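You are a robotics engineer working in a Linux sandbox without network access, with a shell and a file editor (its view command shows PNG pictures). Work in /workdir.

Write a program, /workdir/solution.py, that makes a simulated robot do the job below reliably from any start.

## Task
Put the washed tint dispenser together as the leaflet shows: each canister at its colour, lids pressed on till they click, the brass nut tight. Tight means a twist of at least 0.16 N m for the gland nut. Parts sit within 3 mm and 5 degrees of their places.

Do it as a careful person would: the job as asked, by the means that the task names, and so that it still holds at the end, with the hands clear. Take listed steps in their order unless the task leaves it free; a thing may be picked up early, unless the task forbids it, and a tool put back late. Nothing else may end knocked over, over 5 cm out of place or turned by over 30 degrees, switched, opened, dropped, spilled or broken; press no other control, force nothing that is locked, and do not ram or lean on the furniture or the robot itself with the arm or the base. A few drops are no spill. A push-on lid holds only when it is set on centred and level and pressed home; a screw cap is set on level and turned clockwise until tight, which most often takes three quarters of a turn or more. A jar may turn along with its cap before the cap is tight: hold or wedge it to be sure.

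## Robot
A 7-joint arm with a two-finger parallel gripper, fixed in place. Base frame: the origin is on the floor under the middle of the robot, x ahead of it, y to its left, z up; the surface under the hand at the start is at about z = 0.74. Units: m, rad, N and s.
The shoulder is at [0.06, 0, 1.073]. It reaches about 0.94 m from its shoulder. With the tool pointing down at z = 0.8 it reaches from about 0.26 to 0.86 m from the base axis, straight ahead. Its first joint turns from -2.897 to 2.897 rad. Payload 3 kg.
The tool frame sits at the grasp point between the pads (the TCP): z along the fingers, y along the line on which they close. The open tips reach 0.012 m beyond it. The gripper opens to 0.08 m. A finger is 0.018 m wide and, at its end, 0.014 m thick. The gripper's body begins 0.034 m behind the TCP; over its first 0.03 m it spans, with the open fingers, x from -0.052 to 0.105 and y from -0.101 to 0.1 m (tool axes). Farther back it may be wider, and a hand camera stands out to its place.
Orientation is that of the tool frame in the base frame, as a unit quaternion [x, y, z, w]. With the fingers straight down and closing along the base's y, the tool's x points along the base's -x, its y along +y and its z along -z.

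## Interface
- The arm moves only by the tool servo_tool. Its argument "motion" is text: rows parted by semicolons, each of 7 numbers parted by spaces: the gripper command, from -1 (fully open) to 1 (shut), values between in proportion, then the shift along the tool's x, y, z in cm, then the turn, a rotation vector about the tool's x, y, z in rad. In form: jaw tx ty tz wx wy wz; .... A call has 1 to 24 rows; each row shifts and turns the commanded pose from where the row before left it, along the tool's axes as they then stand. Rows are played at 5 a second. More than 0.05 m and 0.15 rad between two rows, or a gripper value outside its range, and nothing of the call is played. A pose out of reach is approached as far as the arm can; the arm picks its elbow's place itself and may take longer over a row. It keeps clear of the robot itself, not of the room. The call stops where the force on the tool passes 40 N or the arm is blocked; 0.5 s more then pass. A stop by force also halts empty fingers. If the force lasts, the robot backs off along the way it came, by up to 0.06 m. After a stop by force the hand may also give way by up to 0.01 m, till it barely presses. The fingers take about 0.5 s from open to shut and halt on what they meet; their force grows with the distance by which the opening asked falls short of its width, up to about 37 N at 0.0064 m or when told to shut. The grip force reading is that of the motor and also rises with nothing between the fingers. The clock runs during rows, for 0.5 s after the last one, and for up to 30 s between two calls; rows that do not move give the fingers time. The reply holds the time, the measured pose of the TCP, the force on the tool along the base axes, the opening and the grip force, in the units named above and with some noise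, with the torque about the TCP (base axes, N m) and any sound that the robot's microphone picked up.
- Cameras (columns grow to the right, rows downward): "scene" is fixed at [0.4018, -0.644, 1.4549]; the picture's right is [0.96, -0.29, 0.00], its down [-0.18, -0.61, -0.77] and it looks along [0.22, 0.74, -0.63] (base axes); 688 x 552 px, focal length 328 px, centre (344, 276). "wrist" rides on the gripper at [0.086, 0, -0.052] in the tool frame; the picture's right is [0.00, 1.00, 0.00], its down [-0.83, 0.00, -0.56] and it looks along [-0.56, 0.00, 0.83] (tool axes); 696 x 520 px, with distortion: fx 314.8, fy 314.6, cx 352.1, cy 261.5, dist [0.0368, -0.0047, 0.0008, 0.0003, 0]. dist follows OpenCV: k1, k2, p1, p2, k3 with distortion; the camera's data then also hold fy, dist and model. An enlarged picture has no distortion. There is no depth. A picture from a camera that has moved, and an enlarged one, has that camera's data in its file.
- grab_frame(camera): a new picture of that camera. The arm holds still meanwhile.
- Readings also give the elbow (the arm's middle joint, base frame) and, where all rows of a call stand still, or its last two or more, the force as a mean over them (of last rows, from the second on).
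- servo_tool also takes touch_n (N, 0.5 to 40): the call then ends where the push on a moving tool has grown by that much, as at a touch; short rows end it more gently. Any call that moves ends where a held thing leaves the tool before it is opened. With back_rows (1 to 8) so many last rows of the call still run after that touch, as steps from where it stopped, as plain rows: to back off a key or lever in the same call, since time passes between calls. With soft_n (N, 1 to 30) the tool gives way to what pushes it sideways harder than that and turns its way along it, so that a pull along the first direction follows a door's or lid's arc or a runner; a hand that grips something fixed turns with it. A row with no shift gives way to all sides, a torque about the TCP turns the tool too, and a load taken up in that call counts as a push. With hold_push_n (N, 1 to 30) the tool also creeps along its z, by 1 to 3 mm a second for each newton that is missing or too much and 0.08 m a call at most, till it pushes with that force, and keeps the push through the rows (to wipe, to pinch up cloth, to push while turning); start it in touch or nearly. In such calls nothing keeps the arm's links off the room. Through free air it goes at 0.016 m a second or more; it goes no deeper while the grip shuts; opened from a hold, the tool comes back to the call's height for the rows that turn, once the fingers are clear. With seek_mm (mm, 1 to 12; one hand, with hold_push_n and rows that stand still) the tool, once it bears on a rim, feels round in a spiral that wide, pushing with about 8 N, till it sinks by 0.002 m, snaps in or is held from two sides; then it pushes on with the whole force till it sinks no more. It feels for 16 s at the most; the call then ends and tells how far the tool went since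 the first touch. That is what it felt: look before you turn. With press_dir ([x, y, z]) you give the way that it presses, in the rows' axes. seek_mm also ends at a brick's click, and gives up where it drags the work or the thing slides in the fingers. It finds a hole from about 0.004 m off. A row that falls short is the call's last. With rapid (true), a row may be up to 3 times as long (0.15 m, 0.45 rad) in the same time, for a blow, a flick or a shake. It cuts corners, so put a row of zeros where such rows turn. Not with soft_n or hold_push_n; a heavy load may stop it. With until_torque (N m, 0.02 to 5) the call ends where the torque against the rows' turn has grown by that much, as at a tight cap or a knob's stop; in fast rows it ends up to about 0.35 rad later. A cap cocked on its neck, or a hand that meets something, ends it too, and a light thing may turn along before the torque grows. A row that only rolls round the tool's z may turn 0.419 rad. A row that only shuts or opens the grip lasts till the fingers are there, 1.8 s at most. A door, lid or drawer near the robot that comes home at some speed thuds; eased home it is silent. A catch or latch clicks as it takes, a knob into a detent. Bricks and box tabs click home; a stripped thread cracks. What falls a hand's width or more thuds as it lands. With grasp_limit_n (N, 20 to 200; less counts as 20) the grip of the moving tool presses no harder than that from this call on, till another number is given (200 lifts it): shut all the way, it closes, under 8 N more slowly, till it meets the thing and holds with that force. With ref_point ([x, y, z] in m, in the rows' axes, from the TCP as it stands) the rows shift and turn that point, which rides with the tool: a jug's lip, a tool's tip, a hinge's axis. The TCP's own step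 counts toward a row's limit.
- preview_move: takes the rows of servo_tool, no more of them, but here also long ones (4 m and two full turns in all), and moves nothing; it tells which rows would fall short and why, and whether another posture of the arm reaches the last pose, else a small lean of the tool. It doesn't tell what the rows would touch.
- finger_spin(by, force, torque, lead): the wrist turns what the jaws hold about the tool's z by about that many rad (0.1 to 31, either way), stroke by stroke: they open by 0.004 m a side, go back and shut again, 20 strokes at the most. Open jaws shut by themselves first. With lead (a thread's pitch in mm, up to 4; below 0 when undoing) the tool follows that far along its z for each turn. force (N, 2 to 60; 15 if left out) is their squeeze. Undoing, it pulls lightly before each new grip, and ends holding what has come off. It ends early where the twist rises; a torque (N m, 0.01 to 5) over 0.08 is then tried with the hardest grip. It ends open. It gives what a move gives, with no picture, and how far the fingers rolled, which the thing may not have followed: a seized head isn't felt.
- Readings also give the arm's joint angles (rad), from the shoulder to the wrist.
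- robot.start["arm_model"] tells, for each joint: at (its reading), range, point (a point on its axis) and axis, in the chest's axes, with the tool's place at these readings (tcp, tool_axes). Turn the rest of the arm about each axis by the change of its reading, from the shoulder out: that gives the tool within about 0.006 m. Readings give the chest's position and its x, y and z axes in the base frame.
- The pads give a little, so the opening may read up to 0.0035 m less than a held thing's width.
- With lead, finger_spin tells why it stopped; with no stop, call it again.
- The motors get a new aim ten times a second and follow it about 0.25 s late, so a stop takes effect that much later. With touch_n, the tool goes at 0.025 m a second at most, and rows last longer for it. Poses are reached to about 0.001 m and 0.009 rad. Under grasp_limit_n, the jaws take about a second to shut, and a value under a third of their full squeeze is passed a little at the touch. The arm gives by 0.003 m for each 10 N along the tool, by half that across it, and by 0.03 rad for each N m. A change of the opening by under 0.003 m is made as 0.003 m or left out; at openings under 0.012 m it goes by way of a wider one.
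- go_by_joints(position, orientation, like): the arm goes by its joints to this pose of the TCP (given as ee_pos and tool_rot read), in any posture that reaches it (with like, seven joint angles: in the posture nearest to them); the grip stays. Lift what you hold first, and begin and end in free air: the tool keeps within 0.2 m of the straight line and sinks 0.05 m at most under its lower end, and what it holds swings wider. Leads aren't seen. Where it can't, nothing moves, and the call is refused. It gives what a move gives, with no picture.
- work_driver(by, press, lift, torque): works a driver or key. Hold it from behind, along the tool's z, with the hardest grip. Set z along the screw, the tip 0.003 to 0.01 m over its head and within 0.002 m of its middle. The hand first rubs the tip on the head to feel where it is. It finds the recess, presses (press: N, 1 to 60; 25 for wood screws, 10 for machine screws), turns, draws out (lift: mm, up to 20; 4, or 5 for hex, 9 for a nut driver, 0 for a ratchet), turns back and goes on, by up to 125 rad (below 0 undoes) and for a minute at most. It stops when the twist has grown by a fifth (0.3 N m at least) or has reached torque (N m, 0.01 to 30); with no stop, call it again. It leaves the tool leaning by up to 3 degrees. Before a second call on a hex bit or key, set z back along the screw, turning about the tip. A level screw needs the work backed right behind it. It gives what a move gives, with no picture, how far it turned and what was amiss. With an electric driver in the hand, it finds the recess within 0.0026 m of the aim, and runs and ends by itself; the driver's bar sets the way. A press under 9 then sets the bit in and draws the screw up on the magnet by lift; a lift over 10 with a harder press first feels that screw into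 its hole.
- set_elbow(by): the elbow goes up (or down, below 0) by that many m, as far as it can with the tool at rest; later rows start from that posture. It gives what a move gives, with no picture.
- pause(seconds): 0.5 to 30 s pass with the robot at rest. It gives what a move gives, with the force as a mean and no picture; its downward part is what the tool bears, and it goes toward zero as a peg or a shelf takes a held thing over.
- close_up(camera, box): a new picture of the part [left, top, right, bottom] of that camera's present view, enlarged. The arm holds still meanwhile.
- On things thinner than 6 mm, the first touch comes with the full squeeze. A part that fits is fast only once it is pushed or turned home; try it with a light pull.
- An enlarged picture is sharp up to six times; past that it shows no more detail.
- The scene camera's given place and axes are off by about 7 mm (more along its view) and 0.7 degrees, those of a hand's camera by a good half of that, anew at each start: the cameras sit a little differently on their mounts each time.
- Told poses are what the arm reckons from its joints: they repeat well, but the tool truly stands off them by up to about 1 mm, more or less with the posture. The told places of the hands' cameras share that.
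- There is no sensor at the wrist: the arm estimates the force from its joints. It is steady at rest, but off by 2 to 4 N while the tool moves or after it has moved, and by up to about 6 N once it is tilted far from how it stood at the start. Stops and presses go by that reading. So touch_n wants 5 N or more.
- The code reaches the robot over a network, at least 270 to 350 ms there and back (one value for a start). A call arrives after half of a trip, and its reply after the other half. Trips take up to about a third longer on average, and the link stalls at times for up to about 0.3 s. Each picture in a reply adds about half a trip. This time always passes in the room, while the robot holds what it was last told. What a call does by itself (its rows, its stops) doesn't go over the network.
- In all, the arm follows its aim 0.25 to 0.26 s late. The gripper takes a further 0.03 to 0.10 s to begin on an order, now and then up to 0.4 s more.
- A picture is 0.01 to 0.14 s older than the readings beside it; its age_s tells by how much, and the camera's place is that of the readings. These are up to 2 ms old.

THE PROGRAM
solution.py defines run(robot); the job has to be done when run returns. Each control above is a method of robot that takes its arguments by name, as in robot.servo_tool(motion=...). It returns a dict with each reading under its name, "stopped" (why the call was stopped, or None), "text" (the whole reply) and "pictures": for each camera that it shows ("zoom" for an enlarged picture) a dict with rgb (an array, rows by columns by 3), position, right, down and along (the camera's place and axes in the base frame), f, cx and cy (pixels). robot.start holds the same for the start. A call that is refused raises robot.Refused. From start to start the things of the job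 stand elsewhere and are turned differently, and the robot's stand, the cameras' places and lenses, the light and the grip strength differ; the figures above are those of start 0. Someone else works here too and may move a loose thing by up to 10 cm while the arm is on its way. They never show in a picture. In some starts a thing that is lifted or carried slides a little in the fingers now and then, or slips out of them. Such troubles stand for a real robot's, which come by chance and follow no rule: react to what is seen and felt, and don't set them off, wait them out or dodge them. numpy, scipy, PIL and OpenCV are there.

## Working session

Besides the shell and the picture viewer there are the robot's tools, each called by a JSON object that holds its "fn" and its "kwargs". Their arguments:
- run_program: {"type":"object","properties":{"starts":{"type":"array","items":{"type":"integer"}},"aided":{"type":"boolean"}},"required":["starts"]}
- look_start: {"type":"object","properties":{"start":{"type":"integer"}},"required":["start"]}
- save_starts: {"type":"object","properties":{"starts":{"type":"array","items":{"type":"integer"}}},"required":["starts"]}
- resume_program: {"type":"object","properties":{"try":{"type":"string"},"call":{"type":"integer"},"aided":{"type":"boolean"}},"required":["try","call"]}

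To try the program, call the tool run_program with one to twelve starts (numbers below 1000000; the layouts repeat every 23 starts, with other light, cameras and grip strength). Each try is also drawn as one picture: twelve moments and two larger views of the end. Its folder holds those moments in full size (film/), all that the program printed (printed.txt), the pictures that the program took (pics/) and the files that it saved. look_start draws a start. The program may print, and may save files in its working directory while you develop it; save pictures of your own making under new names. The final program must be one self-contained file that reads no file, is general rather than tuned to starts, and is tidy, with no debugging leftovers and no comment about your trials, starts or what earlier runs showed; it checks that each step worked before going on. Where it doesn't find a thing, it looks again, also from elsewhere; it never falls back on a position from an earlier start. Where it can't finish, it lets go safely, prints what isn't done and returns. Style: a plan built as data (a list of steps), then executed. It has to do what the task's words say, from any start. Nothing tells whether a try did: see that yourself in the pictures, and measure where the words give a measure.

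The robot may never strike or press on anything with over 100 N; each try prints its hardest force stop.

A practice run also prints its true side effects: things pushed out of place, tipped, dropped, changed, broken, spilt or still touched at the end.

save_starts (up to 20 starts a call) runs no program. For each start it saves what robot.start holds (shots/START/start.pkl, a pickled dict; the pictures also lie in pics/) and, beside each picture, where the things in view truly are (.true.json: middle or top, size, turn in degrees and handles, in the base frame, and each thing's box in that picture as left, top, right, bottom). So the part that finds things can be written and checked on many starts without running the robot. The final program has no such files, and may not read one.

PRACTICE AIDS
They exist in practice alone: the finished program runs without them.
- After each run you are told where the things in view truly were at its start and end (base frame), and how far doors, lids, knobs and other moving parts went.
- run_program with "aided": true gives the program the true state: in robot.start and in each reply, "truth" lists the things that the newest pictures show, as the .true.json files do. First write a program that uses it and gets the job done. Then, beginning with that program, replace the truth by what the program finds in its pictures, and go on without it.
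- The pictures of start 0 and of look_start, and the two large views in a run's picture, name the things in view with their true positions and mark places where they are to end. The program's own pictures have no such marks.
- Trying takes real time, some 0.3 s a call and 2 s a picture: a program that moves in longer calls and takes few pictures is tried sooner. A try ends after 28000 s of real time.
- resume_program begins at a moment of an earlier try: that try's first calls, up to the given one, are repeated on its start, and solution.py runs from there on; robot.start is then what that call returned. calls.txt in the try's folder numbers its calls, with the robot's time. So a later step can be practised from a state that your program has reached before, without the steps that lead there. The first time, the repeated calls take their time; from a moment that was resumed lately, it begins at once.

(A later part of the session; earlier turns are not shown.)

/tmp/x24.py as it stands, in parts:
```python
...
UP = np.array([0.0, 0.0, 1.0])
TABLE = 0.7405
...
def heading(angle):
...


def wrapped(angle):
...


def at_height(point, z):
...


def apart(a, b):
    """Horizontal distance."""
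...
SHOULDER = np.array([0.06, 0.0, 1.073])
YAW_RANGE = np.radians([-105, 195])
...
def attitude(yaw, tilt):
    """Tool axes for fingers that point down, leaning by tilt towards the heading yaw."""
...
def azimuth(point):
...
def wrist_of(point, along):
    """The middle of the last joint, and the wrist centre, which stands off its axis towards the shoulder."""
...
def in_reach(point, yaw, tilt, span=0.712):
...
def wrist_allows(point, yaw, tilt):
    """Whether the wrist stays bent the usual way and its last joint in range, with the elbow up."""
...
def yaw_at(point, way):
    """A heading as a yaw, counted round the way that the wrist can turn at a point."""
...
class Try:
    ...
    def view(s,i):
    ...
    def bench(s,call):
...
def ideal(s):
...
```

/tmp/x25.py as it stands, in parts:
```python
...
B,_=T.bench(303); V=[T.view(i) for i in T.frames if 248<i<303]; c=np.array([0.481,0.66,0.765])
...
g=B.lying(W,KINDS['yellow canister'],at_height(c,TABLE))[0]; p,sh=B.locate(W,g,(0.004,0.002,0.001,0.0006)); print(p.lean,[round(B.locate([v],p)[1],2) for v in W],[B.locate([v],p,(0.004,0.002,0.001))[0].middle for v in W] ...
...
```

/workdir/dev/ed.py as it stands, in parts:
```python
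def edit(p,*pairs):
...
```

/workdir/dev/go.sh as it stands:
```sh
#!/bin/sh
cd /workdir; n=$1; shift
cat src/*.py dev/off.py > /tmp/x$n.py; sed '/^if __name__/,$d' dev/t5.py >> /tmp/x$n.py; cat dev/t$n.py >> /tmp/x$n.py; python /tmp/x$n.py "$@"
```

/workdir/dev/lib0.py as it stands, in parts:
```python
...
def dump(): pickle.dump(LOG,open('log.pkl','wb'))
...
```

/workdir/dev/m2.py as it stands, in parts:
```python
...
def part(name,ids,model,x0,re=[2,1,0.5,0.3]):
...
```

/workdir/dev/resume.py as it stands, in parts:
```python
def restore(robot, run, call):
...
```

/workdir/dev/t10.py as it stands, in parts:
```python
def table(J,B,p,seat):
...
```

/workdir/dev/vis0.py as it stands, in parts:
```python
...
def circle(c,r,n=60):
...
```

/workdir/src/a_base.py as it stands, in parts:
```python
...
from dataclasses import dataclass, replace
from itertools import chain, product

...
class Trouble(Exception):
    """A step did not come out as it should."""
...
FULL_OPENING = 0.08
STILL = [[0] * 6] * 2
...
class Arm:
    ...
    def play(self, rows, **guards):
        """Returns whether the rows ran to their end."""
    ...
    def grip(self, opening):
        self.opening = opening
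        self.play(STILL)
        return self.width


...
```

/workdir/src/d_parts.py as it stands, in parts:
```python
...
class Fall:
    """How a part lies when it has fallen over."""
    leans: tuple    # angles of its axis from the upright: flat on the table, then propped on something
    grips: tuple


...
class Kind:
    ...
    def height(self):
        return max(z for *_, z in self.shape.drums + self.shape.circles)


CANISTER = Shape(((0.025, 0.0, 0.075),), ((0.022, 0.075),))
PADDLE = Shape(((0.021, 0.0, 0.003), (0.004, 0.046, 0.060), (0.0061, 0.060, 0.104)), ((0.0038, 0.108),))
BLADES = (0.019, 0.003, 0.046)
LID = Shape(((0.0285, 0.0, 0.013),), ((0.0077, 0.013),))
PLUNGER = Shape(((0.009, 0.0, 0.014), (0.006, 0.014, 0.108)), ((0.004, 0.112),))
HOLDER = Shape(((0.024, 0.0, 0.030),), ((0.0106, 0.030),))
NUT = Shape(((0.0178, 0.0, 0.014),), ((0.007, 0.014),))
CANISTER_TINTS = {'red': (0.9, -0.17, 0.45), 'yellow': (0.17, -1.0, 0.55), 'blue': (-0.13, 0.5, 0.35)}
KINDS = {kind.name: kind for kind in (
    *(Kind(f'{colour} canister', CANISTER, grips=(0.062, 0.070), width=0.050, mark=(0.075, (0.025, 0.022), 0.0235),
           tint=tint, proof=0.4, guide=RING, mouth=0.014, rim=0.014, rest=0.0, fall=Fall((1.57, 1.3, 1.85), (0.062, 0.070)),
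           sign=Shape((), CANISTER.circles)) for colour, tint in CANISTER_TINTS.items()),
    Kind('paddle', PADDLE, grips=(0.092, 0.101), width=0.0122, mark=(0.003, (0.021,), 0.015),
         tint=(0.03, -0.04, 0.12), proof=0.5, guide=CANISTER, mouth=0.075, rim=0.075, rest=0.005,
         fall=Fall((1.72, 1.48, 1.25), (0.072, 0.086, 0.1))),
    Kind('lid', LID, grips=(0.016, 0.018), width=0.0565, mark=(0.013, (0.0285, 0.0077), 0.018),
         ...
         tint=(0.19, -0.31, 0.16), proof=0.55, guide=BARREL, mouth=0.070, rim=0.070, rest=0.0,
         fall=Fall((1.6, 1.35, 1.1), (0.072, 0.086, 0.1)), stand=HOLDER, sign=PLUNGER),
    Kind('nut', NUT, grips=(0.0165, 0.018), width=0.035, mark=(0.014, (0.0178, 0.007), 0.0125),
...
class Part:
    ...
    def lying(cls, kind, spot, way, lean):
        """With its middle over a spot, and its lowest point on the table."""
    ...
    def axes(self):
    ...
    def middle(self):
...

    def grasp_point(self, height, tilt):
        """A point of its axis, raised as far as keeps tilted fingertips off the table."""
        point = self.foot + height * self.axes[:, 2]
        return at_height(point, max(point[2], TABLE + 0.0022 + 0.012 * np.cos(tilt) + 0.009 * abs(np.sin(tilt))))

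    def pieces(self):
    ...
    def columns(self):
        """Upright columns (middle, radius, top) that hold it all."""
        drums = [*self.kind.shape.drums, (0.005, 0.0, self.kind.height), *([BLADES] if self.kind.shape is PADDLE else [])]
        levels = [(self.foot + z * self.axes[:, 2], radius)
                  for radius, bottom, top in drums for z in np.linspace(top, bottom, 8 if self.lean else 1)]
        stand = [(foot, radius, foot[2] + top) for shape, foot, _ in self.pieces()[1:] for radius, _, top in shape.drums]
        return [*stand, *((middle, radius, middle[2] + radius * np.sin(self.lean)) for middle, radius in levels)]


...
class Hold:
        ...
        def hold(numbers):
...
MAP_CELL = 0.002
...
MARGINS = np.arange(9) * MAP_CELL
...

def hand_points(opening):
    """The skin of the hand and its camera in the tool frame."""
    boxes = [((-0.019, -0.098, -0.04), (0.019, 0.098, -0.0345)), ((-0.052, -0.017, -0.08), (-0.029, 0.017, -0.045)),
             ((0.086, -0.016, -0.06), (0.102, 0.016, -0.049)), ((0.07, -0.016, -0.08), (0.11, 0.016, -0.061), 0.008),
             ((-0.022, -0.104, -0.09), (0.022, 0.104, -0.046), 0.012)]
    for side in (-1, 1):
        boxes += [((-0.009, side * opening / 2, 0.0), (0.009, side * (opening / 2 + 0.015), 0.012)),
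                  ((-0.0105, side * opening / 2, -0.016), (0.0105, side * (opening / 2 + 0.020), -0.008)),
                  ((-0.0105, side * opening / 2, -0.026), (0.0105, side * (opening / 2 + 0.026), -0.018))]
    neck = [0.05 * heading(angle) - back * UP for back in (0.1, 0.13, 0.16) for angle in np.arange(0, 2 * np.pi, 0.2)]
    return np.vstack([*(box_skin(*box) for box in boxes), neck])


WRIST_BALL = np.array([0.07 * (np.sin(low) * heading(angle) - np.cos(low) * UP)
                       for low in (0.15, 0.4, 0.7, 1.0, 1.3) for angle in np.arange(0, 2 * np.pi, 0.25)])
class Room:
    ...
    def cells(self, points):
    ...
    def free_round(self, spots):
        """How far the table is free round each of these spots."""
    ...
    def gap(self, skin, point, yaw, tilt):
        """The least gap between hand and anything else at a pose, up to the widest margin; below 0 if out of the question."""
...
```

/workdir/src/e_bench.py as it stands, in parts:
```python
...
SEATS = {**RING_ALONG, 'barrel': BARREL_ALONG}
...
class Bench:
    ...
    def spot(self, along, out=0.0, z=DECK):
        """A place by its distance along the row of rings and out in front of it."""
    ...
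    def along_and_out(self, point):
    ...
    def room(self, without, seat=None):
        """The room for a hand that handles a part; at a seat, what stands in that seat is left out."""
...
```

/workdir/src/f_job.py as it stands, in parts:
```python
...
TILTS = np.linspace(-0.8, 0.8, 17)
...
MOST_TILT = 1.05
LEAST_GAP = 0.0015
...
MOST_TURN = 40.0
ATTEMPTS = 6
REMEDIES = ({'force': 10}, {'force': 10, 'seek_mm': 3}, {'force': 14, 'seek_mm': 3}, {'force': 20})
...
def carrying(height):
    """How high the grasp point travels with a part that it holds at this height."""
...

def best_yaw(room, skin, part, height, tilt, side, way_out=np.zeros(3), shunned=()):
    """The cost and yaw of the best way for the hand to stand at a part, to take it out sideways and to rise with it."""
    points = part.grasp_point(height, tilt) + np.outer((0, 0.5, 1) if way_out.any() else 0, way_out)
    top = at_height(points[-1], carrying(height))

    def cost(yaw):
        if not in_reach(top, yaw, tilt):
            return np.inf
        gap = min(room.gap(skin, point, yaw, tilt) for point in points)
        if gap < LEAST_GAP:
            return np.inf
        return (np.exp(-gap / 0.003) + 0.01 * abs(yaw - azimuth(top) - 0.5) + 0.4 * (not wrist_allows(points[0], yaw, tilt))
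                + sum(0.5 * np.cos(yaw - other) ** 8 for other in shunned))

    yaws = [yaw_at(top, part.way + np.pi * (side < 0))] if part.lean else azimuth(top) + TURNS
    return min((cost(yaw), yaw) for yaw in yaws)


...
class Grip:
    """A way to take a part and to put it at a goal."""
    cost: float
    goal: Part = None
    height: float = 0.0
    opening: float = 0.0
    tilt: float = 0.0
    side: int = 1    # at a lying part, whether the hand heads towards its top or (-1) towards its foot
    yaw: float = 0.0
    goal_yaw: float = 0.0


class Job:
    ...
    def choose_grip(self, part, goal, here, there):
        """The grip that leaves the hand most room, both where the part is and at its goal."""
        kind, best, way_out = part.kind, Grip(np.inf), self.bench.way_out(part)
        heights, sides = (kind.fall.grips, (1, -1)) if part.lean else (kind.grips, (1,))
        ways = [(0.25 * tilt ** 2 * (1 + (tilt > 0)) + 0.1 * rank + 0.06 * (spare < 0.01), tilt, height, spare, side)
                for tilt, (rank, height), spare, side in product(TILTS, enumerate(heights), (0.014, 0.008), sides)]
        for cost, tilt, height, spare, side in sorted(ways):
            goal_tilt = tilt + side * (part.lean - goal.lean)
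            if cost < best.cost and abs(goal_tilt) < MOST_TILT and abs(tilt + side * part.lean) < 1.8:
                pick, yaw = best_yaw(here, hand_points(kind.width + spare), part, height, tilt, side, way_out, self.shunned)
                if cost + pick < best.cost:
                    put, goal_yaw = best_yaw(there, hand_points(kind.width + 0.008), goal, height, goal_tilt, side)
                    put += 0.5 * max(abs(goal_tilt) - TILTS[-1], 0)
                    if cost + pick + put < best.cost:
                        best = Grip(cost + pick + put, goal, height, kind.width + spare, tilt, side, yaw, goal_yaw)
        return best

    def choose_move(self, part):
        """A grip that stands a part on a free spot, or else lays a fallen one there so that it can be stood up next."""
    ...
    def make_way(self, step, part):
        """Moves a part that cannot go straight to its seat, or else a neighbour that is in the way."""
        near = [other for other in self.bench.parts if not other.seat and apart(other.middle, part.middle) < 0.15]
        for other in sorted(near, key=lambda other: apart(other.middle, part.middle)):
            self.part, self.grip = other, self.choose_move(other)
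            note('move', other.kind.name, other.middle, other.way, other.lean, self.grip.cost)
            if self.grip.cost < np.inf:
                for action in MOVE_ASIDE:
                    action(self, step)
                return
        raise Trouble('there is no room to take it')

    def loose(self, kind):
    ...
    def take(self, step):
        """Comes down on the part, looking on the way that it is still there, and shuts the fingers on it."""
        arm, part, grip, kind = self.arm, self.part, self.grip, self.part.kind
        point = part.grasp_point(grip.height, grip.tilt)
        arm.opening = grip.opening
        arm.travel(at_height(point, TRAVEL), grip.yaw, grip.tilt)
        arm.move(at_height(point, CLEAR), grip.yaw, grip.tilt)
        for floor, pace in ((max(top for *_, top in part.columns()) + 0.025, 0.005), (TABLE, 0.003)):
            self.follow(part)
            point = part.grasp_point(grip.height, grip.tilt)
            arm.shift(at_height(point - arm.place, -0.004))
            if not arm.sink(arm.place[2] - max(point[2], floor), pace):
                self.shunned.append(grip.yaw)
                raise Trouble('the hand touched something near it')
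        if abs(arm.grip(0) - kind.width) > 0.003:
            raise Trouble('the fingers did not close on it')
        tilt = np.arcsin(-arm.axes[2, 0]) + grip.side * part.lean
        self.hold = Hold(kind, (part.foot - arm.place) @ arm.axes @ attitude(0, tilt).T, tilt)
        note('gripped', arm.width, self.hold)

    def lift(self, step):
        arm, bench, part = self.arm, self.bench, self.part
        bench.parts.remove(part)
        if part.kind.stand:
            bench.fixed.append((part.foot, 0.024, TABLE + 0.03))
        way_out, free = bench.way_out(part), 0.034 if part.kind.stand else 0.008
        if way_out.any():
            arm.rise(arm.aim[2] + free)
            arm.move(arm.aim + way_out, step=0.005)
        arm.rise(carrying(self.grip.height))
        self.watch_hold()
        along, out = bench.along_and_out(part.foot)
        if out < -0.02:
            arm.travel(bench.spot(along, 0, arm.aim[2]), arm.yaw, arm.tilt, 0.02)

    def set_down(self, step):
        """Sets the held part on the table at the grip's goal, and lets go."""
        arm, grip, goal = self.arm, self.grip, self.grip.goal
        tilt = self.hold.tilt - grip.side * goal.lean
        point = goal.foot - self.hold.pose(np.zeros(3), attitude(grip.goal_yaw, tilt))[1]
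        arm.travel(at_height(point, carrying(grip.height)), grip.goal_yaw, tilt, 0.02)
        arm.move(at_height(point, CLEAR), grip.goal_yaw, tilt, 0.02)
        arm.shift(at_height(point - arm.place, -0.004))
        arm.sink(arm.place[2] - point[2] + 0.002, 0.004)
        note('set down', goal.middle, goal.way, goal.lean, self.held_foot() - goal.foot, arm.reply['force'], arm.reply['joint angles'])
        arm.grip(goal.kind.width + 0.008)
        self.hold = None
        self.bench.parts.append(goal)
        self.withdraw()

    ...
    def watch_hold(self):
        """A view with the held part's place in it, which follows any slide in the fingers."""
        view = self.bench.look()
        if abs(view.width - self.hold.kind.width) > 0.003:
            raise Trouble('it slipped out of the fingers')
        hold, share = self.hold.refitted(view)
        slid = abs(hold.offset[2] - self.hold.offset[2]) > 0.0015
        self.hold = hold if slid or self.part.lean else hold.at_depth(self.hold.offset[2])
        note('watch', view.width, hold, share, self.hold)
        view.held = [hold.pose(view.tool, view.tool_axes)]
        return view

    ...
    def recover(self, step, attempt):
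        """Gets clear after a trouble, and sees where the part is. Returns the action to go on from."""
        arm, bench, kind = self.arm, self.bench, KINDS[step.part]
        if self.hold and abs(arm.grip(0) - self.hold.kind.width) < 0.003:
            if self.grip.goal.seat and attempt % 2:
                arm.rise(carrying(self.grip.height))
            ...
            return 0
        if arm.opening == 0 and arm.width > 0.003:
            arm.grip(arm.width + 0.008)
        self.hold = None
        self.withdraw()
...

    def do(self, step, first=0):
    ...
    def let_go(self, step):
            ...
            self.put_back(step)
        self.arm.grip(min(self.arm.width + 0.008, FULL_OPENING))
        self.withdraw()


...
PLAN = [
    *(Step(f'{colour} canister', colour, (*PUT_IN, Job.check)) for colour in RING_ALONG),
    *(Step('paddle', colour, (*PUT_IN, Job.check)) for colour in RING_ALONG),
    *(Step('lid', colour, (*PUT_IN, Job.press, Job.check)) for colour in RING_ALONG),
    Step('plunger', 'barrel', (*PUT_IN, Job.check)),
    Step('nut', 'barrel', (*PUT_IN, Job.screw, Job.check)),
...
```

```bash
cd /workdir && nproc && cat > dev/t27.py <<'E'
import collections
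from multiprocessing import Pool
def one(s):
    rng=np.random.default_rng(s); J,B=ideal(s); out=[]
    for step in PLAN[:6]:
        if not J.loose(KINDS[step.part]): continue
        p=J.loose(KINDS[step.part])[0]; seat=B.spot(SEATS[step.seat]); B.parts.remove(p); room=B.room(None); n=0
        for _ in range(60):
            if n>=3: break
            q=Part.lying(p.kind,p.foot+[*rng.normal(0,0.05,2),0],rng.uniform(0,2*np.pi),p.kind.fall.leans[0])
            if min(room.free_round(np.array([c[0] for c in q.columns()]))-[c[1] for c in q.columns()])<0: continue
            n+=1; keep=list(B.parts); B.parts=keep+[q]; g=J.choose_move(q); res='ok' if g.cost<np.inf else None
            if not res:
                B.parts=[x for x in keep if x.seat]+[q]; g=J.choose_move(q); res='neighbour' if g.cost<np.inf else None
            if not res:
                res='far' if not any(in_reach(at_height(q.middle,0.98),yaw_at(q.middle,q.way+np.pi*k),t) for k in (0,1) for t in TILTS) else 'tight'
            out.append((step.part.split()[-1],res,s,round(apart(q.middle,SHOULDER),2),np.round(B.along_and_out(q.middle),2),round(float(wrapped(q.way-B.angle)),1),round(float(wrapped(q.way-azimuth(q.middle))),1))); B.parts=keep
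        p.foot=seat+p.kind.rest*UP; p.seat='x'; B.parts.append(p)
    return out
with Pool(4) as P: R=sum(P.map(one,range(23)),[])
print(collections.Counter(r[:2] for r in R))
for r in R:
    if r[1] in('far','tight'): print(*r)
E
time OMP_NUM_THREADS=1 dev/go.sh 27
```

```text
2
Counter({('paddle', 'ok'): 163, ('canister', 'ok'): 114, ('canister', 'tight'): 61, ('paddle', 'tight'): 29, ('canister', 'neighbour'): 18, ('canister', 'far'): 14, ('paddle', 'far'): 8, ('paddle', 'neighbour'): 7})
canister tight 0 0.82 [ 0.27 -0.01] 1.1 2.3
canister tight 0 0.8 [ 0.23 -0.  ] -2.3 -1.0
paddle tight 0 0.69 [-0.17  0.11] -2.0 -0.2
paddle tight 1 0.58 [-0.18  0.15] -2.5 -0.4
canister tight 2 0.85 [ 0.45 -0.01] 2.2 -3.0
canister tight 2 0.83 [ 0.33 -0.05] -0.6 0.6
canister tight 2 0.7 [0.3  0.08] -1.4 -0.2
paddle tight 2 0.64 [-0.18  0.12] -0.9 1.0
paddle tight 2 0.78 [-0.25 -0.01] -1.0 0.9
paddle tight 2 0.82 [-0.3  -0.03] -3.0 -1.0
canister tight 3 0.72 [0.29 0.08] 1.7 3.0
canister tight 3 0.82 [ 0.17 -0.04] -2.3 -0.9
canister far 3 0.87 [ 0.17 -0.09] -0.4 1.1
paddle far 3 0.9 [-0.36 -0.02] 3.0 -1.2
paddle far 3 0.96 [-0.24 -0.13] 1.6 -2.8
paddle far 3 0.81 [-0.3   0.05] 2.6 -1.7
canister tight 4 0.77 [ 0.15 -0.03] 2.1 -2.9
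canister tight 4 0.82 [ 0.21 -0.06] -1.5 -0.2
canister tight 4 0.83 [ 0.23 -0.07] -1.0 0.3
paddle tight 4 0.58 [-0.14  0.15] -0.6 1.1
paddle tight 4 0.62 [-0.06  0.1 ] -2.5 -0.9
paddle tight 4 0.64 [-0.15  0.09] 0.1 1.9
canister tight 5 0.72 [0.29 0.04] -0.1 1.3
canister tight 5 0.74 [0.16 0.01] 1.9 -2.8
canister tight 5 0.68 [0.13 0.08] -1.2 0.5
paddle tight 5 0.7 [-0.13  0.11] -2.8 -0.8
canister tight 6 0.63 [0.28 0.05] -1.7 -0.4
canister tight 6 0.56 [0.29 0.12] -1.3 -0.0
paddle tight 6 0.8 [-0.26 -0.05] -2.9 -0.9
paddle tight 6 0.81 [-0.26 -0.07] 0.1 2.1
canister tight 7 0.64 [0.29 0.03] 1.4 2.7
canister tight 7 0.77 [ 0.3  -0.09] -0.6 0.7
canister tight 7 0.68 [ 0.18 -0.02] 1.6 3.1
canister tight 8 0.74 [0.32 0.05] -1.7 -0.3
canister tight 8 0.81 [ 0.24 -0.03] -0.7 0.7
canister far 8 0.96 [ 0.25 -0.18] 2.8 -2.0
canister far 8 0.83 [ 0.25 -0.06] -2.9 -1.4
canister tight 8 0.68 [0.09 0.1 ] -0.6 1.1
paddle far 8 0.82 [-0.33  0.12] 2.6 -1.5
paddle far 8 0.89 [-0.41  0.1 ] -0.7 1.5
canister far 9 0.93 [ 0.24 -0.14] -2.9 -1.5
canister tight 9 0.89 [ 0.22 -0.1 ] -2.2 -0.8
canister far 9 0.97 [ 0.31 -0.17] -2.5 -1.1
canister tight 9 0.83 [ 0.31 -0.02] -0.6 0.7
canister tight 9 0.79 [0.3  0.02] -1.8 -0.5
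canister tight 9 0.72 [0.17 0.06] -1.5 -0.1
paddle tight 9 0.65 [0.01 0.12] 0.0 1.7
paddle tight 9 0.72 [-0.03  0.06] -3.0 -1.2
canister tight 10 0.78 [ 0.17 -0.03] 2.9 -2.1
canister tight 10 0.8 [ 0.16 -0.06] 1.3 2.6
canister tight 10 0.76 [ 0.19 -0.01] 3.1 -1.9
canister tight 10 0.65 [0.16 0.1 ] -1.1 0.1
canister tight 11 0.75 [0.32 0.01] 1.4 2.7
canister far 11 0.9 [ 0.28 -0.15] 0.9 2.2
canister far 11 0.88 [ 0.29 -0.13] -2.5 -1.2
canister tight 11 0.83 [ 0.33 -0.07] 0.7 1.9
canister tight 12 0.71 [0.31 0.04] -1.2 0.1
canister far 12 0.89 [ 0.25 -0.16] -2.8 -1.4
canister tight 12 0.83 [ 0.31 -0.08] 1.9 -3.1
canister far 13 0.87 [ 0.33 -0.17] -1.2 -1.0
canister tight 13 0.79 [0.27 0.01] -1.2 -1.2
canister tight 13 0.76 [ 0.18 -0.26] 1.6 1.9
canister tight 13 0.85 [ 0.32 -0.1 ] 0.2 0.3
canister tight 13 0.69 [0.16 0.03] -1.7 -1.7
paddle tight 13 0.29 [-0.25  0.12] -2.0 -2.3
paddle tight 13 0.2 [-0.32  0.  ] 2.9 3.0
paddle far 13 0.28 [-0.26  0.08] -1.3 -1.6
canister tight 14 0.69 [ 0.29 -0.02] 1.4 2.8
canister tight 14 0.73 [ 0.4  -0.04] 0.9 2.2
canister tight 14 0.57 [0.09 0.09] 2.6 -2.0
canister tight 15 0.67 [0.29 0.  ] 0.9 2.3
paddle tight 15 0.7 [-0.2   0.06] -1.5 0.7
canister tight 16 0.8 [0.28 0.11] -1.0 -0.0
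canister far 16 0.88 [ 0.24 -0.02] 0.8 1.9
canister tight 16 0.88 [ 0.23 -0.02] 2.7 -2.5
canister far 16 0.85 [ 0.19 -0.  ] 0.8 1.9
canister tight 16 0.84 [ 0.18 -0.  ] 2.4 -2.8
canister tight 16 0.81 [0.15 0.01] -1.9 -0.8
paddle tight 16 0.83 [-0.15 -0.07] 0.4 1.9
paddle tight 16 0.85 [ 0.02 -0.07] 2.9 -2.1
paddle far 16 0.83 [-0.04 -0.06] 0.2 1.6
canister tight 17 0.7 [ 0.17 -0.04] -2.5 -2.4
canister tight 17 0.75 [ 0.21 -0.12] 2.5 2.7
canister tight 17 0.53 [-0.01  0.13] -1.8 -2.0
paddle tight 17 0.32 [-0.25  0.18] 2.8 2.3
paddle tight 17 0.59 [0.05 0.09] -2.8 -2.9
canister tight 18 0.58 [0.29 0.1 ] 1.4 2.7
canister tight 18 0.59 [0.28 0.09] -0.8 0.5
paddle tight 18 0.33 [-0.    0.35] 1.5 -2.9
canister far 19 0.85 [ 0.22 -0.19] 2.9 -1.9
canister tight 19 0.87 [ 0.19 -0.22] 1.2 2.7
paddle tight 19 0.55 [-0.13  0.16] -0.5 1.5
paddle tight 19 0.58 [-0.06  0.11] -2.6 -0.8
paddle tight 19 0.59 [-0.07  0.1 ] -1.0 0.9
canister tight 20 0.56 [0.3  0.11] -0.8 0.5
canister tight 20 0.59 [0.26 0.07] -1.1 0.3
canister tight 20 0.53 [0.27 0.13] -1.5 -0.2
canister tight 20 0.73 [ 0.17 -0.07] 1.4 2.9
canister tight 20 0.61 [0.13 0.05] -1.0 0.6
paddle tight 20 0.6 [-0.04  0.09] -0.8 1.1
paddle tight 20 0.59 [-0.05  0.1 ] -0.1 1.9
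canister tight 21 0.73 [0.32 0.06] 2.1 -3.0
canister far 21 0.86 [ 0.23 -0.11] 0.1 1.4
canister tight 21 0.81 [ 0.28 -0.05] -1.1 0.1
canister tight 21 0.76 [ 0.18 -0.02] -1.9 -0.5
canister tight 22 0.77 [ 0.21 -0.21] -2.7 -2.4
canister tight 22 0.85 [ 0.3  -0.19] 0.7 0.9
canister far 22 0.86 [ 0.28 -0.28] -1.7 -1.4
paddle tight 22 0.25 [-0.29 -0.06] 2.6 2.9
paddle tight 22 0.25 [-0.31 -0.11] 3.0 -2.7
paddle far 22 0.28 [-0.26 -0.06] 1.2 1.5
paddle tight 22 0.35 [-0.24  0.22] -2.1 -2.8
real	6m45.114s
user	12m22.696s
sys	0m1.744s
```

```bash
cd /workdir && cat > dev/t28.py <<'E'
import collections
from multiprocessing import Pool
SK={}
def skin(o):
    o=round(min(o,0.08),3)
    if o not in SK: SK[o]=hand_points(o)
    return SK[o]
def gap3(room,sk,point,axes):
    fl,w=wrist_of(point,axes[:,2])
    if not(0.27<np.linalg.norm(w-SHOULDER)<0.712 and apart(fl,SHOULDER)>0.29): return -1
    pts=np.vstack([point+sk@axes.T,w+WRIST_BALL])
    if pts[:,2].min()<TABLE+0.002: return -1
    i,j=room.cells(pts); near=pts[:,2]<room.grown[i,j,-1]+MARGINS[-1]
    return np.hypot(MARGINS,(pts[near,2:]-room.grown[i[near],j[near]]).clip(0)).min(initial=MARGINS[-1])
def ok(room,sk,point,way,tilts,roll=0):
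    yaw=yaw_at(point,way)
    if not YAW_RANGE[0]<yaw-azimuth(point)<YAW_RANGE[1]: return False
    for t in tilts:
        A=attitude(yaw,t)
        if roll: A=Rotation.from_rotvec(roll*heading(yaw)).as_matrix()@A
        p=point(t) if callable(point) else point
        low=(np.array([p])+sk@A.T)[:,2].min()
        p=p+UP*max(0,min(TABLE+0.0025-low,0.008))
        if gap3(room,sk,p,A)>LEAST_GAP: return True
    return False
def options(room,q):
    can=q.kind.shape is CANISTER; w=q.kind.width; T=np.linspace(-0.8,0.8,9); r={}
    def fam(hs,skews,rolls=(0,),T=T):
        return any(ok(room,skin((w+0.018*np.sin(abs(k)))/np.cos(k)+0.008),q.grasp_point(h,0),q.way+k+np.pi*s,T,ro) for h in hs for k in skews for s in (0,1) for ro in rolls)
    hs=(0.012,0.025,0.0375,0.05,0.062,0.07) if can else (0.052,0.072,0.086,0.1)
    r['now']=fam(q.kind.fall.grips,(0,))
    if r['now']: return r
    r['heights']=fam(hs,(0,)); r['skew.3']=fam(hs,(-.3,.3)); r['skew.55']=fam(hs,(-.55,.55)); r['roll']=fam(hs,(0,),(-.25,.25,-.45,.45))
    if can: r['ends']=any(ok(room,skin(0.08),q.middle-0.02*attitude(q.way+s,t)[:,2],q.way+s,[t]) for s in (-np.pi/2,np.pi/2) for t in T)
    else: r['skew.9']=fam(hs,(-.9,.9))
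    return r
def one(s):
    rng=np.random.default_rng(s); J,B=ideal(s); out=[]
    for step in PLAN[:6]:
        if not J.loose(KINDS[step.part]): continue
        p=J.loose(KINDS[step.part])[0]; seat=B.spot(SEATS[step.seat]); B.parts.remove(p); room=B.room(None); n=0
        keep=B.parts; B.parts=[x for x in keep if x.seat]; bare_room=B.room(None); B.parts=keep
        for _ in range(60):
            if n>=4: break
            q=Part.lying(p.kind,p.foot+[*rng.normal(0,0.045,2),0],rng.uniform(0,2*np.pi),p.kind.fall.leans[0])
            if min(room.free_round(np.array([c[0] for c in q.columns()]))-[c[1] for c in q.columns()])<0: continue
            n+=1; out.append((step.part.split()[-1],options(bare_room,q),apart(q.middle,SHOULDER)))
        p.foot=seat+p.kind.rest*UP; p.seat='x'; B.parts.append(p)
    return out
with Pool(2) as P: R=sum(P.map(one,range(23)),[])
pickle.dump(R,open('/tmp/R28.pkl','wb'))
for k in ('canister','paddle'):
    X=[r for n,r,_ in R if n==k]; print(k,len(X))
    for combo in ('now','heights','heights ends','heights skew.3','heights skew.3 skew.55','heights skew.3 skew.55 skew.9','heights roll','heights roll ends','heights skew.3 ends','heights skew.3 skew.55 ends','heights skew.3 skew.55 ends roll skew.9'):
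        print('  ',combo,sum(not(r['now'] or any(r.get(c) for c in combo.split())) for r in X))
    print(sorted(round(d,2) for n,r,d in R if n==k and not any(r.values())))
E
time OMP_NUM_THREADS=1 dev/go.sh 28
```

```text
canister 276
   now 74
   heights 48
   heights ends 19
   heights skew.3 26
   heights skew.3 skew.55 19
   heights skew.3 skew.55 skew.9 19
   heights roll 19
   heights roll ends 11
   heights skew.3 ends 10
   heights skew.3 skew.55 ends 9
   heights skew.3 skew.55 ends roll skew.9 8
[np.float64(0.77), np.float64(0.84), np.float64(0.84), np.float64(0.85), np.float64(0.86), np.float64(0.91), np.float64(0.92), np.float64(0.96)]
paddle 275
   now 27
   heights 22
   heights ends 22
   heights skew.3 16
   heights skew.3 skew.55 12
   heights skew.3 skew.55 skew.9 9
   heights roll 17
   heights roll ends 17
   heights skew.3 ends 16
   heights skew.3 skew.55 ends 12
   heights skew.3 skew.55 ends roll skew.9 8
[np.float64(0.29), np.float64(0.72), np.float64(0.83), np.float64(0.83), np.float64(0.85), np.float64(0.89), np.float64(0.93), np.float64(0.95)]
real	0m14.482s
user	0m26.416s
sys	0m0.924s
```

```bash
cd /workdir && rm -rf dev/src_036 && cp -r src dev/src_036 && python - <<'E'
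import sys; sys.path.insert(0,'dev')
from ed import *
edit('src/d_parts.py',
('''    """How a part lies when it has fallen over."""
    leans: tuple    # angles of its axis from the upright: flat on the table, then propped on something
    grips: tuple
''','''    """How a part lies when it has fallen over, and where it is taken then."""
    leans: tuple      # angles of its axis from the upright: flat on the table, then propped on something
    grips: tuple      # heights of the grasp point for standing it up
    carries: tuple    # such heights, each with a skew of the hand against the axis, for carrying it as it lies
'''),
('''        return max(z for *_, z in self.shape.drums + self.shape.circles)
''','''        return max(z for *_, z in self.shape.drums + self.shape.circles)

    @property
    def drums(self):
        """Drums that hold it all."""
        return [*self.shape.drums, (0.005, 0.0, self.height), *([BLADES] if self.shape is PADDLE else [])]

    def span(self, skew):
        """Its width between fingers that stand askew to its axis, or at its two ends."""
        return min((self.width + 0.018 * abs(np.sin(skew))) / abs(np.cos(skew)), self.height) if skew else self.width
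'''),
('''KINDS = {kind.name''','''SKEWS = (0.0, 0.3, -0.3, 0.55, -0.55)
CANISTER_FALL = Fall((1.57, 1.3, 1.85), (0.062, 0.070), (*product((0.0375, 0.062, 0.013), SKEWS), (0.0375, np.pi / 2)))
ROD_GRIPS = (0.072, 0.086, 0.1)
ROD_CARRIES = tuple(product(ROD_GRIPS, (*SKEWS, 0.9, -0.9)))
KINDS = {kind.name'''),
("fall=Fall((1.57, 1.3, 1.85), (0.062, 0.070)),","fall=CANISTER_FALL,"),
("Fall((1.72, 1.48, 1.25), (0.072, 0.086, 0.1))","Fall((1.72, 1.48, 1.25), ROD_GRIPS, ROD_CARRIES)"),
("Fall((1.6, 1.35, 1.1), (0.072, 0.086, 0.1))","Fall((1.6, 1.35, 1.1), ROD_GRIPS, ROD_CARRIES)"),
('''    def grasp_point(self, height, tilt):
        """A point of its axis, raised as far as keeps tilted fingertips off the table."""
        point = self.foot + height * self.axes[:, 2]
        return at_height(point, max(point[2], TABLE + 0.0022 + 0.012 * np.cos(tilt) + 0.009 * abs(np.sin(tilt))))
''','''    def grasp_point(self, height, tilt, skew):
        """A point of its axis, or of its wall for a grip by the ends, raised as far as keeps tilted fingertips off the table."""
        point = self.foot + height * self.axes[:, 2]
        if abs(np.cos(skew)) < 0.1:
            point -= (self.kind.width / 2 - 0.003) * attitude(self.way + skew, tilt)[:, 2]
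        return at_height(point, max(point[2], TABLE + 0.0022 + 0.012 * np.cos(tilt) + 0.009 * abs(np.sin(tilt))))

    def meets(self, points):
        """Whether any of these points is in it or as good as touches it."""
        x, y, z = ((points - self.foot) @ self.axes).T
        return any(((np.hypot(x, y) < radius + 0.002) & (bottom - 0.002 < z) & (z < top + 0.002)).any()
                   for radius, bottom, top in self.kind.drums)
'''),
('''        drums = [*self.kind.shape.drums, (0.005, 0.0, self.kind.height), *([BLADES] if self.kind.shape is PADDLE else [])]
''',''),
("for radius, bottom, top in drums for z in np.linspace(top","for radius, bottom, top in self.kind.drums for z in np.linspace(top"),
("def hand_points(opening):","@cache\ndef hand_points(opening):"),
)
edit('src/a_base.py',("from itertools","from functools import cache\nfrom itertools"))
edit('src/f_job.py',
("ATTEMPTS = 6","ATTEMPTS = 8"),
("def best_yaw(room, skin, part, height, tilt, side, way_out","def best_yaw(room, skin, part, height, tilt, skew, way_out"),
("part.grasp_point(height, tilt) + np.outer","part.grasp_point(height, tilt, skew) + np.outer"),
("""        if gap < LEAST_GAP:
            return np.inf
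""","""        if gap < LEAST_GAP or (part.lean and part.meets(points[0] + skin @ attitude(yaw, tilt).T)):
            return np.inf
"""),
("[yaw_at(top, part.way + np.pi * (side < 0))]","[yaw_at(top, part.way + skew)]"),
("""    side: int = 1    # at a lying part, whether the hand heads towards its top or (-1) towards its foot
    yaw: float = 0.0
    goal_yaw: float = 0.0
""","""    skew: float = 0.0    # at a lying part, the hand's heading against the part's
    yaw: float = 0.0
    goal_yaw: float = 0.0

    def fits(self, width):
        \"\"\"Whether shut jaws of this width have the part between them.\"\"\"
        return self.goal.kind.width - 0.003 < width < self.goal.kind.span(self.skew) + 0.003
"""),
("""        heights, sides = (kind.fall.grips, (1, -1)) if part.lean else (kind.grips, (1,))
        ways = [(0.25 * tilt ** 2 * (1 + (tilt > 0)) + 0.1 * rank + 0.06 * (spare < 0.01), tilt, height, spare, side)
                for tilt, (rank, height), spare, side in product(TILTS, enumerate(heights), (0.014, 0.008), sides)]
        for cost, tilt, height, spare, side in sorted(ways):
            goal_tilt = tilt + side * (part.lean - goal.lean)
            if cost < best.cost and abs(goal_tilt) < MOST_TILT and abs(tilt + side * part.lean) < 1.8:
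                pick, yaw = best_yaw(here, hand_points(kind.width + spare), part, height, tilt, side, way_out, self.shunned)
                if cost + pick < best.cost:
                    put, goal_yaw = best_yaw(there, hand_points(kind.width + 0.008), goal, height, goal_tilt, side)
                    put += 0.5 * max(abs(goal_tilt) - TILTS[-1], 0)
                    if cost + pick + put < best.cost:
                        best = Grip(cost + pick + put, goal, height, kind.width + spare, tilt, side, yaw, goal_yaw)
        return best
""","""        ways = [(cost + 0.25 * tilt ** 2 * (1 + (tilt > 0)) + 0.06 * (spare < 0.01), tilt, height, spare, skew)
                for tilt, (cost, height, skew), spare in product(TILTS, pinches(part, goal), (0.014, 0.008))]
        for cost, tilt, height, spare, skew in sorted(ways):
            goal_tilt = tilt + np.cos(skew) * (part.lean - goal.lean)
            if cost < best.cost and abs(goal_tilt) < MOST_TILT:
                opening, parting = (min(kind.span(skew) + extra, FULL_OPENING) for extra in (spare, 0.008))
                pick, yaw = best_yaw(here, hand_points(opening), part, height, tilt, skew, way_out, self.shunned)
                if cost + pick < best.cost:
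                    put, goal_yaw = best_yaw(there, hand_points(parting), goal, height, goal_tilt, skew)
                    put += 0.5 * max(abs(goal_tilt) - TILTS[-1], 0)
                    if cost + pick + put < best.cost:
                        best = Grip(cost + pick + put, goal, height, opening, tilt, skew, yaw, goal_yaw)
        return best
"""),
("def best_yaw(","""def pinches(part, goal):
    \"\"\"Where the fingers may close on a part that is to go to a goal: cost, height and skew.\"\"\"
    if goal.lean:
        return [(0.8 * abs(np.sin(2 * skew)) + 0.2 * abs(skew), height, skew + turn)
                for height, skew in part.kind.fall.carries for turn in (0, np.pi)]
    heights, turns = (part.kind.fall.grips, (0, np.pi)) if part.lean else (part.kind.grips, (0,))
    return [(0.1 * rank, height, turn) for rank, height in enumerate(heights) for turn in turns]


def best_yaw("""),
("""        point = part.grasp_point(grip.height, grip.tilt)
        arm.opening""","""        point = part.grasp_point(grip.height, grip.tilt, grip.skew)
        arm.opening"""),
("""            point = part.grasp_point(grip.height, grip.tilt)
""","""            point = part.grasp_point(grip.height, grip.tilt, grip.skew)
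"""),
("if abs(arm.grip(0) - kind.width) > 0.003:\n            raise Trouble('the fingers did not close on it')\n        tilt = np.arcsin(-arm.axes[2, 0]) + grip.side * part.lean",
 "if not grip.fits(arm.grip(0)):\n            raise Trouble('the fingers did not close on it')\n        tilt = np.arcsin(-arm.axes[2, 0]) + np.cos(grip.skew) * part.lean"),
("""        self.watch_hold()
        along, out""","""        if not self.grip.goal.lean:
            self.watch_hold()
        along, out"""),
("tilt = self.hold.tilt - grip.side * goal.lean","tilt = self.hold.tilt - np.cos(grip.skew) * goal.lean"),
("        arm.grip(goal.kind.width + 0.008)\n","        arm.grip(arm.width + 0.008)\n"),
("if abs(view.width - self.hold.kind.width) > 0.003:","if not self.grip.fits(view.width):"),
("if self.hold and abs(arm.grip(0) - self.hold.kind.width) < 0.003:","if self.hold and self.grip.fits(arm.grip(0)):"),
("self.arm.grip(min(self.arm.width + 0.008, FULL_OPENING))","self.arm.grip(self.arm.width + 0.008)"),
)
edit('src/a_base.py',("""        self.opening = opening
        self.play(STILL)""","""        self.opening = min(opening, FULL_OPENING)
        self.play(STILL)"""))
E
./build.sh; sed -i 's/0.05,2),0\]/0.045,2),0]/; s/Pool(4)/Pool(2)/' dev/t27.py; (time OMP_NUM_THREADS=1 dev/go.sh 27) > /tmp/t27.out 2>&1; cat /tmp/t27.out
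```

```text
1453 solution.py
Counter({('canister', 'ok'): 193, ('paddle', 'ok'): 193, ('canister', 'far'): 7, ('paddle', 'tight'): 7, ('canister', 'tight'): 4, ('paddle', 'far'): 4, ('paddle', 'neighbour'): 3, ('canister', 'neighbour'): 3})
canister tight 2 0.84 [ 0.43 -0.01] 2.2 -3.0
canister far 3 0.86 [ 0.17 -0.08] -0.4 1.1
paddle far 3 0.95 [-0.24 -0.13] 1.6 -2.8
paddle far 3 0.9 [-0.29 -0.06] -0.0 1.9
canister far 8 0.95 [ 0.25 -0.17] 2.8 -2.0
canister far 9 0.92 [ 0.24 -0.14] -2.9 -1.5
canister far 9 0.87 [ 0.32 -0.06] -2.5 -1.2
paddle tight 9 0.72 [-0.03  0.06] -3.0 -1.2
canister far 11 0.89 [ 0.28 -0.15] 0.9 2.2
canister tight 11 0.83 [ 0.32 -0.07] 0.7 1.9
paddle tight 13 0.22 [-0.31 -0.01] -2.6 -2.5
paddle tight 15 0.69 [-0.2   0.06] -1.5 0.7
canister far 16 0.91 [ 0.26 -0.03] 0.2 1.2
canister tight 16 0.84 [0.17 0.  ] 2.4 -2.8
paddle tight 16 0.83 [-0.14 -0.07] 0.4 1.9
paddle tight 16 0.85 [ 0.01 -0.07] 2.9 -2.0
paddle far 16 0.83 [-0.04 -0.06] 0.2 1.6
paddle tight 17 0.57 [0.04 0.09] -2.8 -2.9
canister tight 22 0.77 [ 0.21 -0.21] -2.7 -2.4
canister far 22 0.85 [ 0.27 -0.27] -1.7 -1.4
paddle tight 22 0.25 [-0.28 -0.05] 2.6 2.9
paddle far 22 0.28 [-0.25 -0.06] 1.2 1.4

real	4m14.442s
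user	8m9.130s
sys	0m1.060s
```

```bash
cd /workdir && cat > dev/r3.py <<'E'
def _run(robot):
    job, index, first = restore(robot, '035_start23', 153)
    job.target = None
    for step in PLAN[index:index + 1]: job.do(step)
E
sed -i "s/note('move', other.kind.name, other.middle, other.way, other.lean, self.grip.cost)/note('move', other.kind.name, other.middle, other.way, other.lean, self.grip.cost, self.grip.skew, self.grip.tilt, self.grip.height)/" src/f_job.py
cat src/*.py dev/hooks.py dev/resume.py dev/r3.py > solution.py; python -m py_compile solution.py
```

```text
(no output)
```

{"fn": "resume_program", "kwargs": {"try": "035_start23", "call": 153}}

```text
start 23: the program ran to its end; ended at 276 s after 0 calls; force stops 0; side effects: none; picture: runs/039_start23/film.png
truly, at the start (base frame, m): red tint canister middle [0.372, 0.68, 0.777], turned -136.0 degrees; stirring paddle middle [0.534, 0.246, 0.794], turned -114.0 degrees; yellow tint canister middle [0.526, 0.726, 0.777], turned -59.0 degrees; stirring paddle middle [0.607, 0.174, 0.794], turned 129.0 degrees; blue tint canister middle [0.459, 0.591, 0.777], turned -51.0 degrees; stirring paddle middle [0.624, 0.392, 0.794], turned 119.0 degrees; pump plunger middle [0.797, 0.285, 0.801], turned -48.0 degrees; canister lid middle [0.324, 0.446, 0.746], turned -103.0 degrees; canister lid middle [0.469, 0.309, 0.746], turned 113.0 degrees; canister lid middle [0.506, 0.423, 0.746], turned 40.0 degrees; gland nut middle [0.466, 0.48, 0.747], turned -33.0 degrees; short post middle [0.237, 0.668, 0.783], turned -45.0 degrees
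truly, at the end (base frame, m): red tint canister middle [0.568, 0.584, 0.822], turned -153.0 degrees; stirring paddle middle [0.534, 0.246, 0.794], turned -114.0 degrees; yellow tint canister middle [0.477, 0.765, 0.765], turned -129.0 degrees; stirring paddle middle [0.607, 0.174, 0.794], turned 129.0 degrees; blue tint canister middle [0.459, 0.591, 0.777], turned -51.0 degrees; stirring paddle middle [0.624, 0.392, 0.794], turned 119.0 degrees; pump plunger middle [0.797, 0.285, 0.801], turned -48.0 degrees; canister lid middle [0.324, 0.446, 0.746], turned -103.0 degrees; canister lid middle [0.469, 0.309, 0.746], turned 113.0 degrees; canister lid middle [0.506, 0.423, 0.746], turned 40.0 degrees; gland nut middle [0.466, 0.48, 0.747], turned -33.0 degrees; long post middle [0.322, 0.753, 0.811], turned -45.0 degrees; long post middle [0.364, 0.795, 0.811], turned -45.0 degrees; short post middle [0.279, 0.711, 0.783], turned -45.0 degrees; short post middle [0.237, 0.668, 0.783], turned -45.0 degrees; post holder middle [0.301, 0.732, 0.75], turned -45.0 degrees
Traceback (most recent call last):
  File "solution.py", line 1449, in run
    try: _run(Spy(robot))
         ~~~~^^^^^^^^^^^^
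  File "solution.py", line 1478, in _run
    job, index, first = restore(robot, '035_start23', 153)
                        ~~~~~~~^^^^^^^^^^^^^^^^^^^^^^^^^^^
  File "solution.py", line 1463, in restore
    job.target = st['target']; job.grip = st['grip'] and Grip(**{**st['grip'], 'goal': st['grip']['goal'] and Part(kind, *st['grip']['goal'])}) if st['grip'] and 'goal' in st['grip'] else None; job.hold = st['hold'] and Hold(kind, *st['hold'])
                                                         ~~~~^^^^^^^^^^^^^^^^^^^^^^^^^^^^^^^^^^^^^^^^^^^^^^^^^^^^^^^^^^^^^^^^^^^^^^^^^^^^^^^^^^
TypeError: Grip.__init__() got an unexpected keyword argument 'side'
```

```bash
cd /workdir && grep -v stray runs/039_start23/log.txt | cut -c1-170 | head -40
```

```text
(no output)
```

```bash
cd /workdir && sed -i "s/    job.target = st\['target'\]; job.grip/    if st['grip']: st['grip'].pop('side', 0)\n    job.target = st['target']; job.grip/" dev/resume.py; cat src/*.py dev/hooks.py dev/resume.py dev/r3.py > solution.py; python -m py_compile solution.py
```

```text
(no output)
```

{"fn": "resume_program", "kwargs": {"try": "035_start23", "call": 153}}

```text
start 23: the program ran to its end; ended at 490 s after 123 calls; force stops 0; side effects: none; picture: runs/040_start23/film.png
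truly, at the start (base frame, m): red tint canister middle [0.372, 0.68, 0.777], turned -136.0 degrees; stirring paddle middle [0.534, 0.246, 0.794], turned -114.0 degrees; yellow tint canister middle [0.526, 0.726, 0.777], turned -59.0 degrees; stirring paddle middle [0.607, 0.174, 0.794], turned 129.0 degrees; blue tint canister middle [0.459, 0.591, 0.777], turned -51.0 degrees; stirring paddle middle [0.624, 0.392, 0.794], turned 119.0 degrees; pump plunger middle [0.797, 0.285, 0.801], turned -48.0 degrees; canister lid middle [0.324, 0.446, 0.746], turned -103.0 degrees; canister lid middle [0.469, 0.309, 0.746], turned 113.0 degrees; canister lid middle [0.506, 0.423, 0.746], turned 40.0 degrees; gland nut middle [0.466, 0.48, 0.747], turned -33.0 degrees; short post middle [0.237, 0.668, 0.783], turned -45.0 degrees
truly, at the end (base frame, m): red tint canister middle [0.568, 0.584, 0.822], turned -153.0 degrees; stirring paddle middle [0.534, 0.246, 0.794], turned -114.0 degrees; yellow tint canister middle [0.477, 0.765, 0.765], turned -129.0 degrees; stirring paddle middle [0.607, 0.174, 0.794], turned 129.0 degrees; blue tint canister middle [0.459, 0.591, 0.777], turned -51.0 degrees; stirring paddle middle [0.624, 0.392, 0.794], turned 119.0 degrees; pump plunger middle [0.797, 0.285, 0.801], turned -48.0 degrees; canister lid middle [0.324, 0.446, 0.746], turned -103.0 degrees; canister lid middle [0.469, 0.309, 0.746], turned 113.0 degrees; canister lid middle [0.506, 0.423, 0.746], turned 40.0 degrees; gland nut middle [0.466, 0.48, 0.747], turned -33.0 degrees; long post middle [0.322, 0.753, 0.811], turned -45.0 degrees; long post middle [0.364, 0.795, 0.811], turned -45.0 degrees; short post middle [0.279, 0.711, 0.783], turned -45.0 degrees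; short post middle [0.237, 0.668, 0.783], turned -45.0 degrees; post holder middle [0.301, 0.732, 0.75], turned -45.0 degrees
yellow canister (yellow seat): there is no room to take it
yellow canister (yellow seat): there is no room to take it
yellow canister (yellow seat): there is no room to take it
yellow canister (yellow seat): there is no room to take it
yellow canister (yellow seat): there is no room to take it
yellow canister (yellow seat): there is no room to take it
yellow canister (yellow seat): there is no room to take it
yellow canister (yellow seat): there is no room to take it
Traceback (most recent call last):
  File "solution.py", line 1449, in run
    try: _run(Spy(robot))
         ~~~~^^^^^^^^^^^^
  File "solution.py", line 1481, in _run
    for step in PLAN[index:index + 1]: job.do(step)
                                       ~~~~~~^^^^^^
  File "solution.py", line 1365, in do
    raise Trouble('it failed again and again')
<run_path>.Trouble: it failed again and again
```

```bash
cd /workdir && grep -v stray runs/040_start23/log.txt | cut -c1-170 | head -40
```

```text
0 ===== yellow canister yellow
60 move yellow canister [477.3 765.4 762.1] 5.611 1.580 inf 0.0000 0.0000 0.0000
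60 TROUBLE there is no room to take it [394.3 612.5 1030.0]
66 ===== yellow canister yellow
69 move yellow canister [477.4 765.1 761.8] 5.616 1.577 inf 0.0000 0.0000 0.0000
69 TROUBLE there is no room to take it [392.7 610.6 1029.7]
75 ===== yellow canister yellow
78 move yellow canister [477.5 766.1 761.3] 5.619 1.593 inf 0.0000 0.0000 0.0000
78 TROUBLE there is no room to take it [392.5 610.4 1030.1]
84 ===== yellow canister yellow
87 move yellow canister [477.6 765.2 761.6] 5.613 1.577 inf 0.0000 0.0000 0.0000
87 TROUBLE there is no room to take it [392.7 610.8 1030.5]
93 ===== yellow canister yellow
96 move yellow canister [477.2 765.4 762.0] 5.610 1.578 inf 0.0000 0.0000 0.0000
96 TROUBLE there is no room to take it [393.3 611.2 1030.2]
102 ===== yellow canister yellow
105 move yellow canister [477.3 765.4 762.0] 5.613 1.579 inf 0.0000 0.0000 0.0000
105 TROUBLE there is no room to take it [392.8 611.0 1030.2]
111 ===== yellow canister yellow
114 move yellow canister [477.5 765.4 761.7] 5.612 1.578 inf 0.0000 0.0000 0.0000
114 TROUBLE there is no room to take it [393.0 611.1 1029.9]
120 ===== yellow canister yellow
123 move yellow canister [477.3 765.2 762.1] 5.614 1.575 inf 0.0000 0.0000 0.0000
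123 TROUBLE there is no room to take it [392.4 611.2 1029.8]
```

```bash
cd /workdir && cat > dev/t29.py <<'E'
T=Try('040_start23'); B,st=T.bench(5)
q=Part(KINDS['yellow canister'],np.zeros(3),way=5.612,lean=1.578); q.foot=np.array([.4774,.7651,.762])-q.middle
room=B.room(None); sk=hand_points(0.08)
for t in TILTS[8:]:
  for skew in (np.pi/2,):
    p=q.grasp_point(0.0375,t,skew); yaw=yaw_at(p,q.way+skew); A=attitude(yaw,t)
    sp=lambda p:np.linalg.norm(wrist_of(p,A[:,2])[1]-SHOULDER)
    print('%.1f span %.3f top %.3f gap %.4f meets %s'%(t,sp(p),sp(at_height(p,carrying(0.0375))),room.gap(sk,p,yaw,t),q.meets(p+sk@A.T)), wrist_allows(p,yaw,t))
E
dev/go.sh 29
```

```text
0.0 span 0.788 top 0.788 gap -1.0000 meets False False
0.1 span 0.767 top 0.765 gap -1.0000 meets False False
0.2 span 0.748 top 0.743 gap -1.0000 meets False False
0.3 span 0.730 top 0.723 gap -1.0000 meets False False
0.4 span 0.715 top 0.703 gap -1.0000 meets False True
0.5 span 0.702 top 0.686 gap 0.0000 meets False True
0.6 span 0.692 top 0.671 gap 0.0000 meets False True
0.7 span 0.685 top 0.659 gap 0.0000 meets False True
0.8 span 0.681 top 0.649 gap -1.0000 meets False False/tmp/x29.py:78: RuntimeWarning: invalid value encountered in arccos
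  slant = np.arccos((SHOULDER - wrist)[2] / span) - np.arccos((0.393 ** 2 + span ** 2 - 0.326 ** 2) / (2 * 0.393 * span)) - 0.21
```

```bash
cd /workdir && cat >> dev/t29.py <<'E'
for t in (0.5,0.6,0.7):
    p=q.grasp_point(0.0375,t,skew); yaw=yaw_at(p,q.way+skew); A=attitude(yaw,t)
    pts=np.vstack([p+sk@A.T, wrist_of(p,A[:,2])[1]+WRIST_BALL]); i,j=room.cells(pts); hit=pts[:,2]<room.grown[i,j,1]
    print(t,hit.sum(),pts[hit].mean(0),pts[hit].std(0),((pts[hit]-p)@A).mean(0),room.grown[i,j,1][hit].max())
H=room.grown[...,0]; i,j=room.cells(q.middle[None]); c=H[i[0]-110:i[0]+110,j[0]-110:j[0]+110]
im=cv2.applyColorMap(np.uint8(((c-TABLE)/0.16).clip(0,1)*255),cv2.COLORMAP_JET); im=cv2.resize(im,None,fx=3,fy=3,interpolation=0)
for P in pts[:len(sk)]: 
    u=(P[:2]-q.middle[:2])/MAP_CELL*3+330; cv2.circle(im,(int(u[1]),int(u[0])),0,(255,255,255),-1)
cv2.imwrite('/tmp/a.png',im)
E
dev/go.sh 29 2>/dev/null | tail -3
```

```text
0.5 13 [0.3703 0.7924 0.8193] [0.0041 0.0035 0.0152] [ 0.0123  0.1009 -0.05  ] 0.8515625
0.6 16 [0.3706 0.7919 0.8136] [0.0036 0.0045 0.0139] [ 0.0083  0.1003 -0.0462] 0.8515625
0.7 19 [0.3706 0.7908 0.8088] [0.0036 0.0037 0.0143] [ 0.0053  0.0996 -0.0436] 0.8515625
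```

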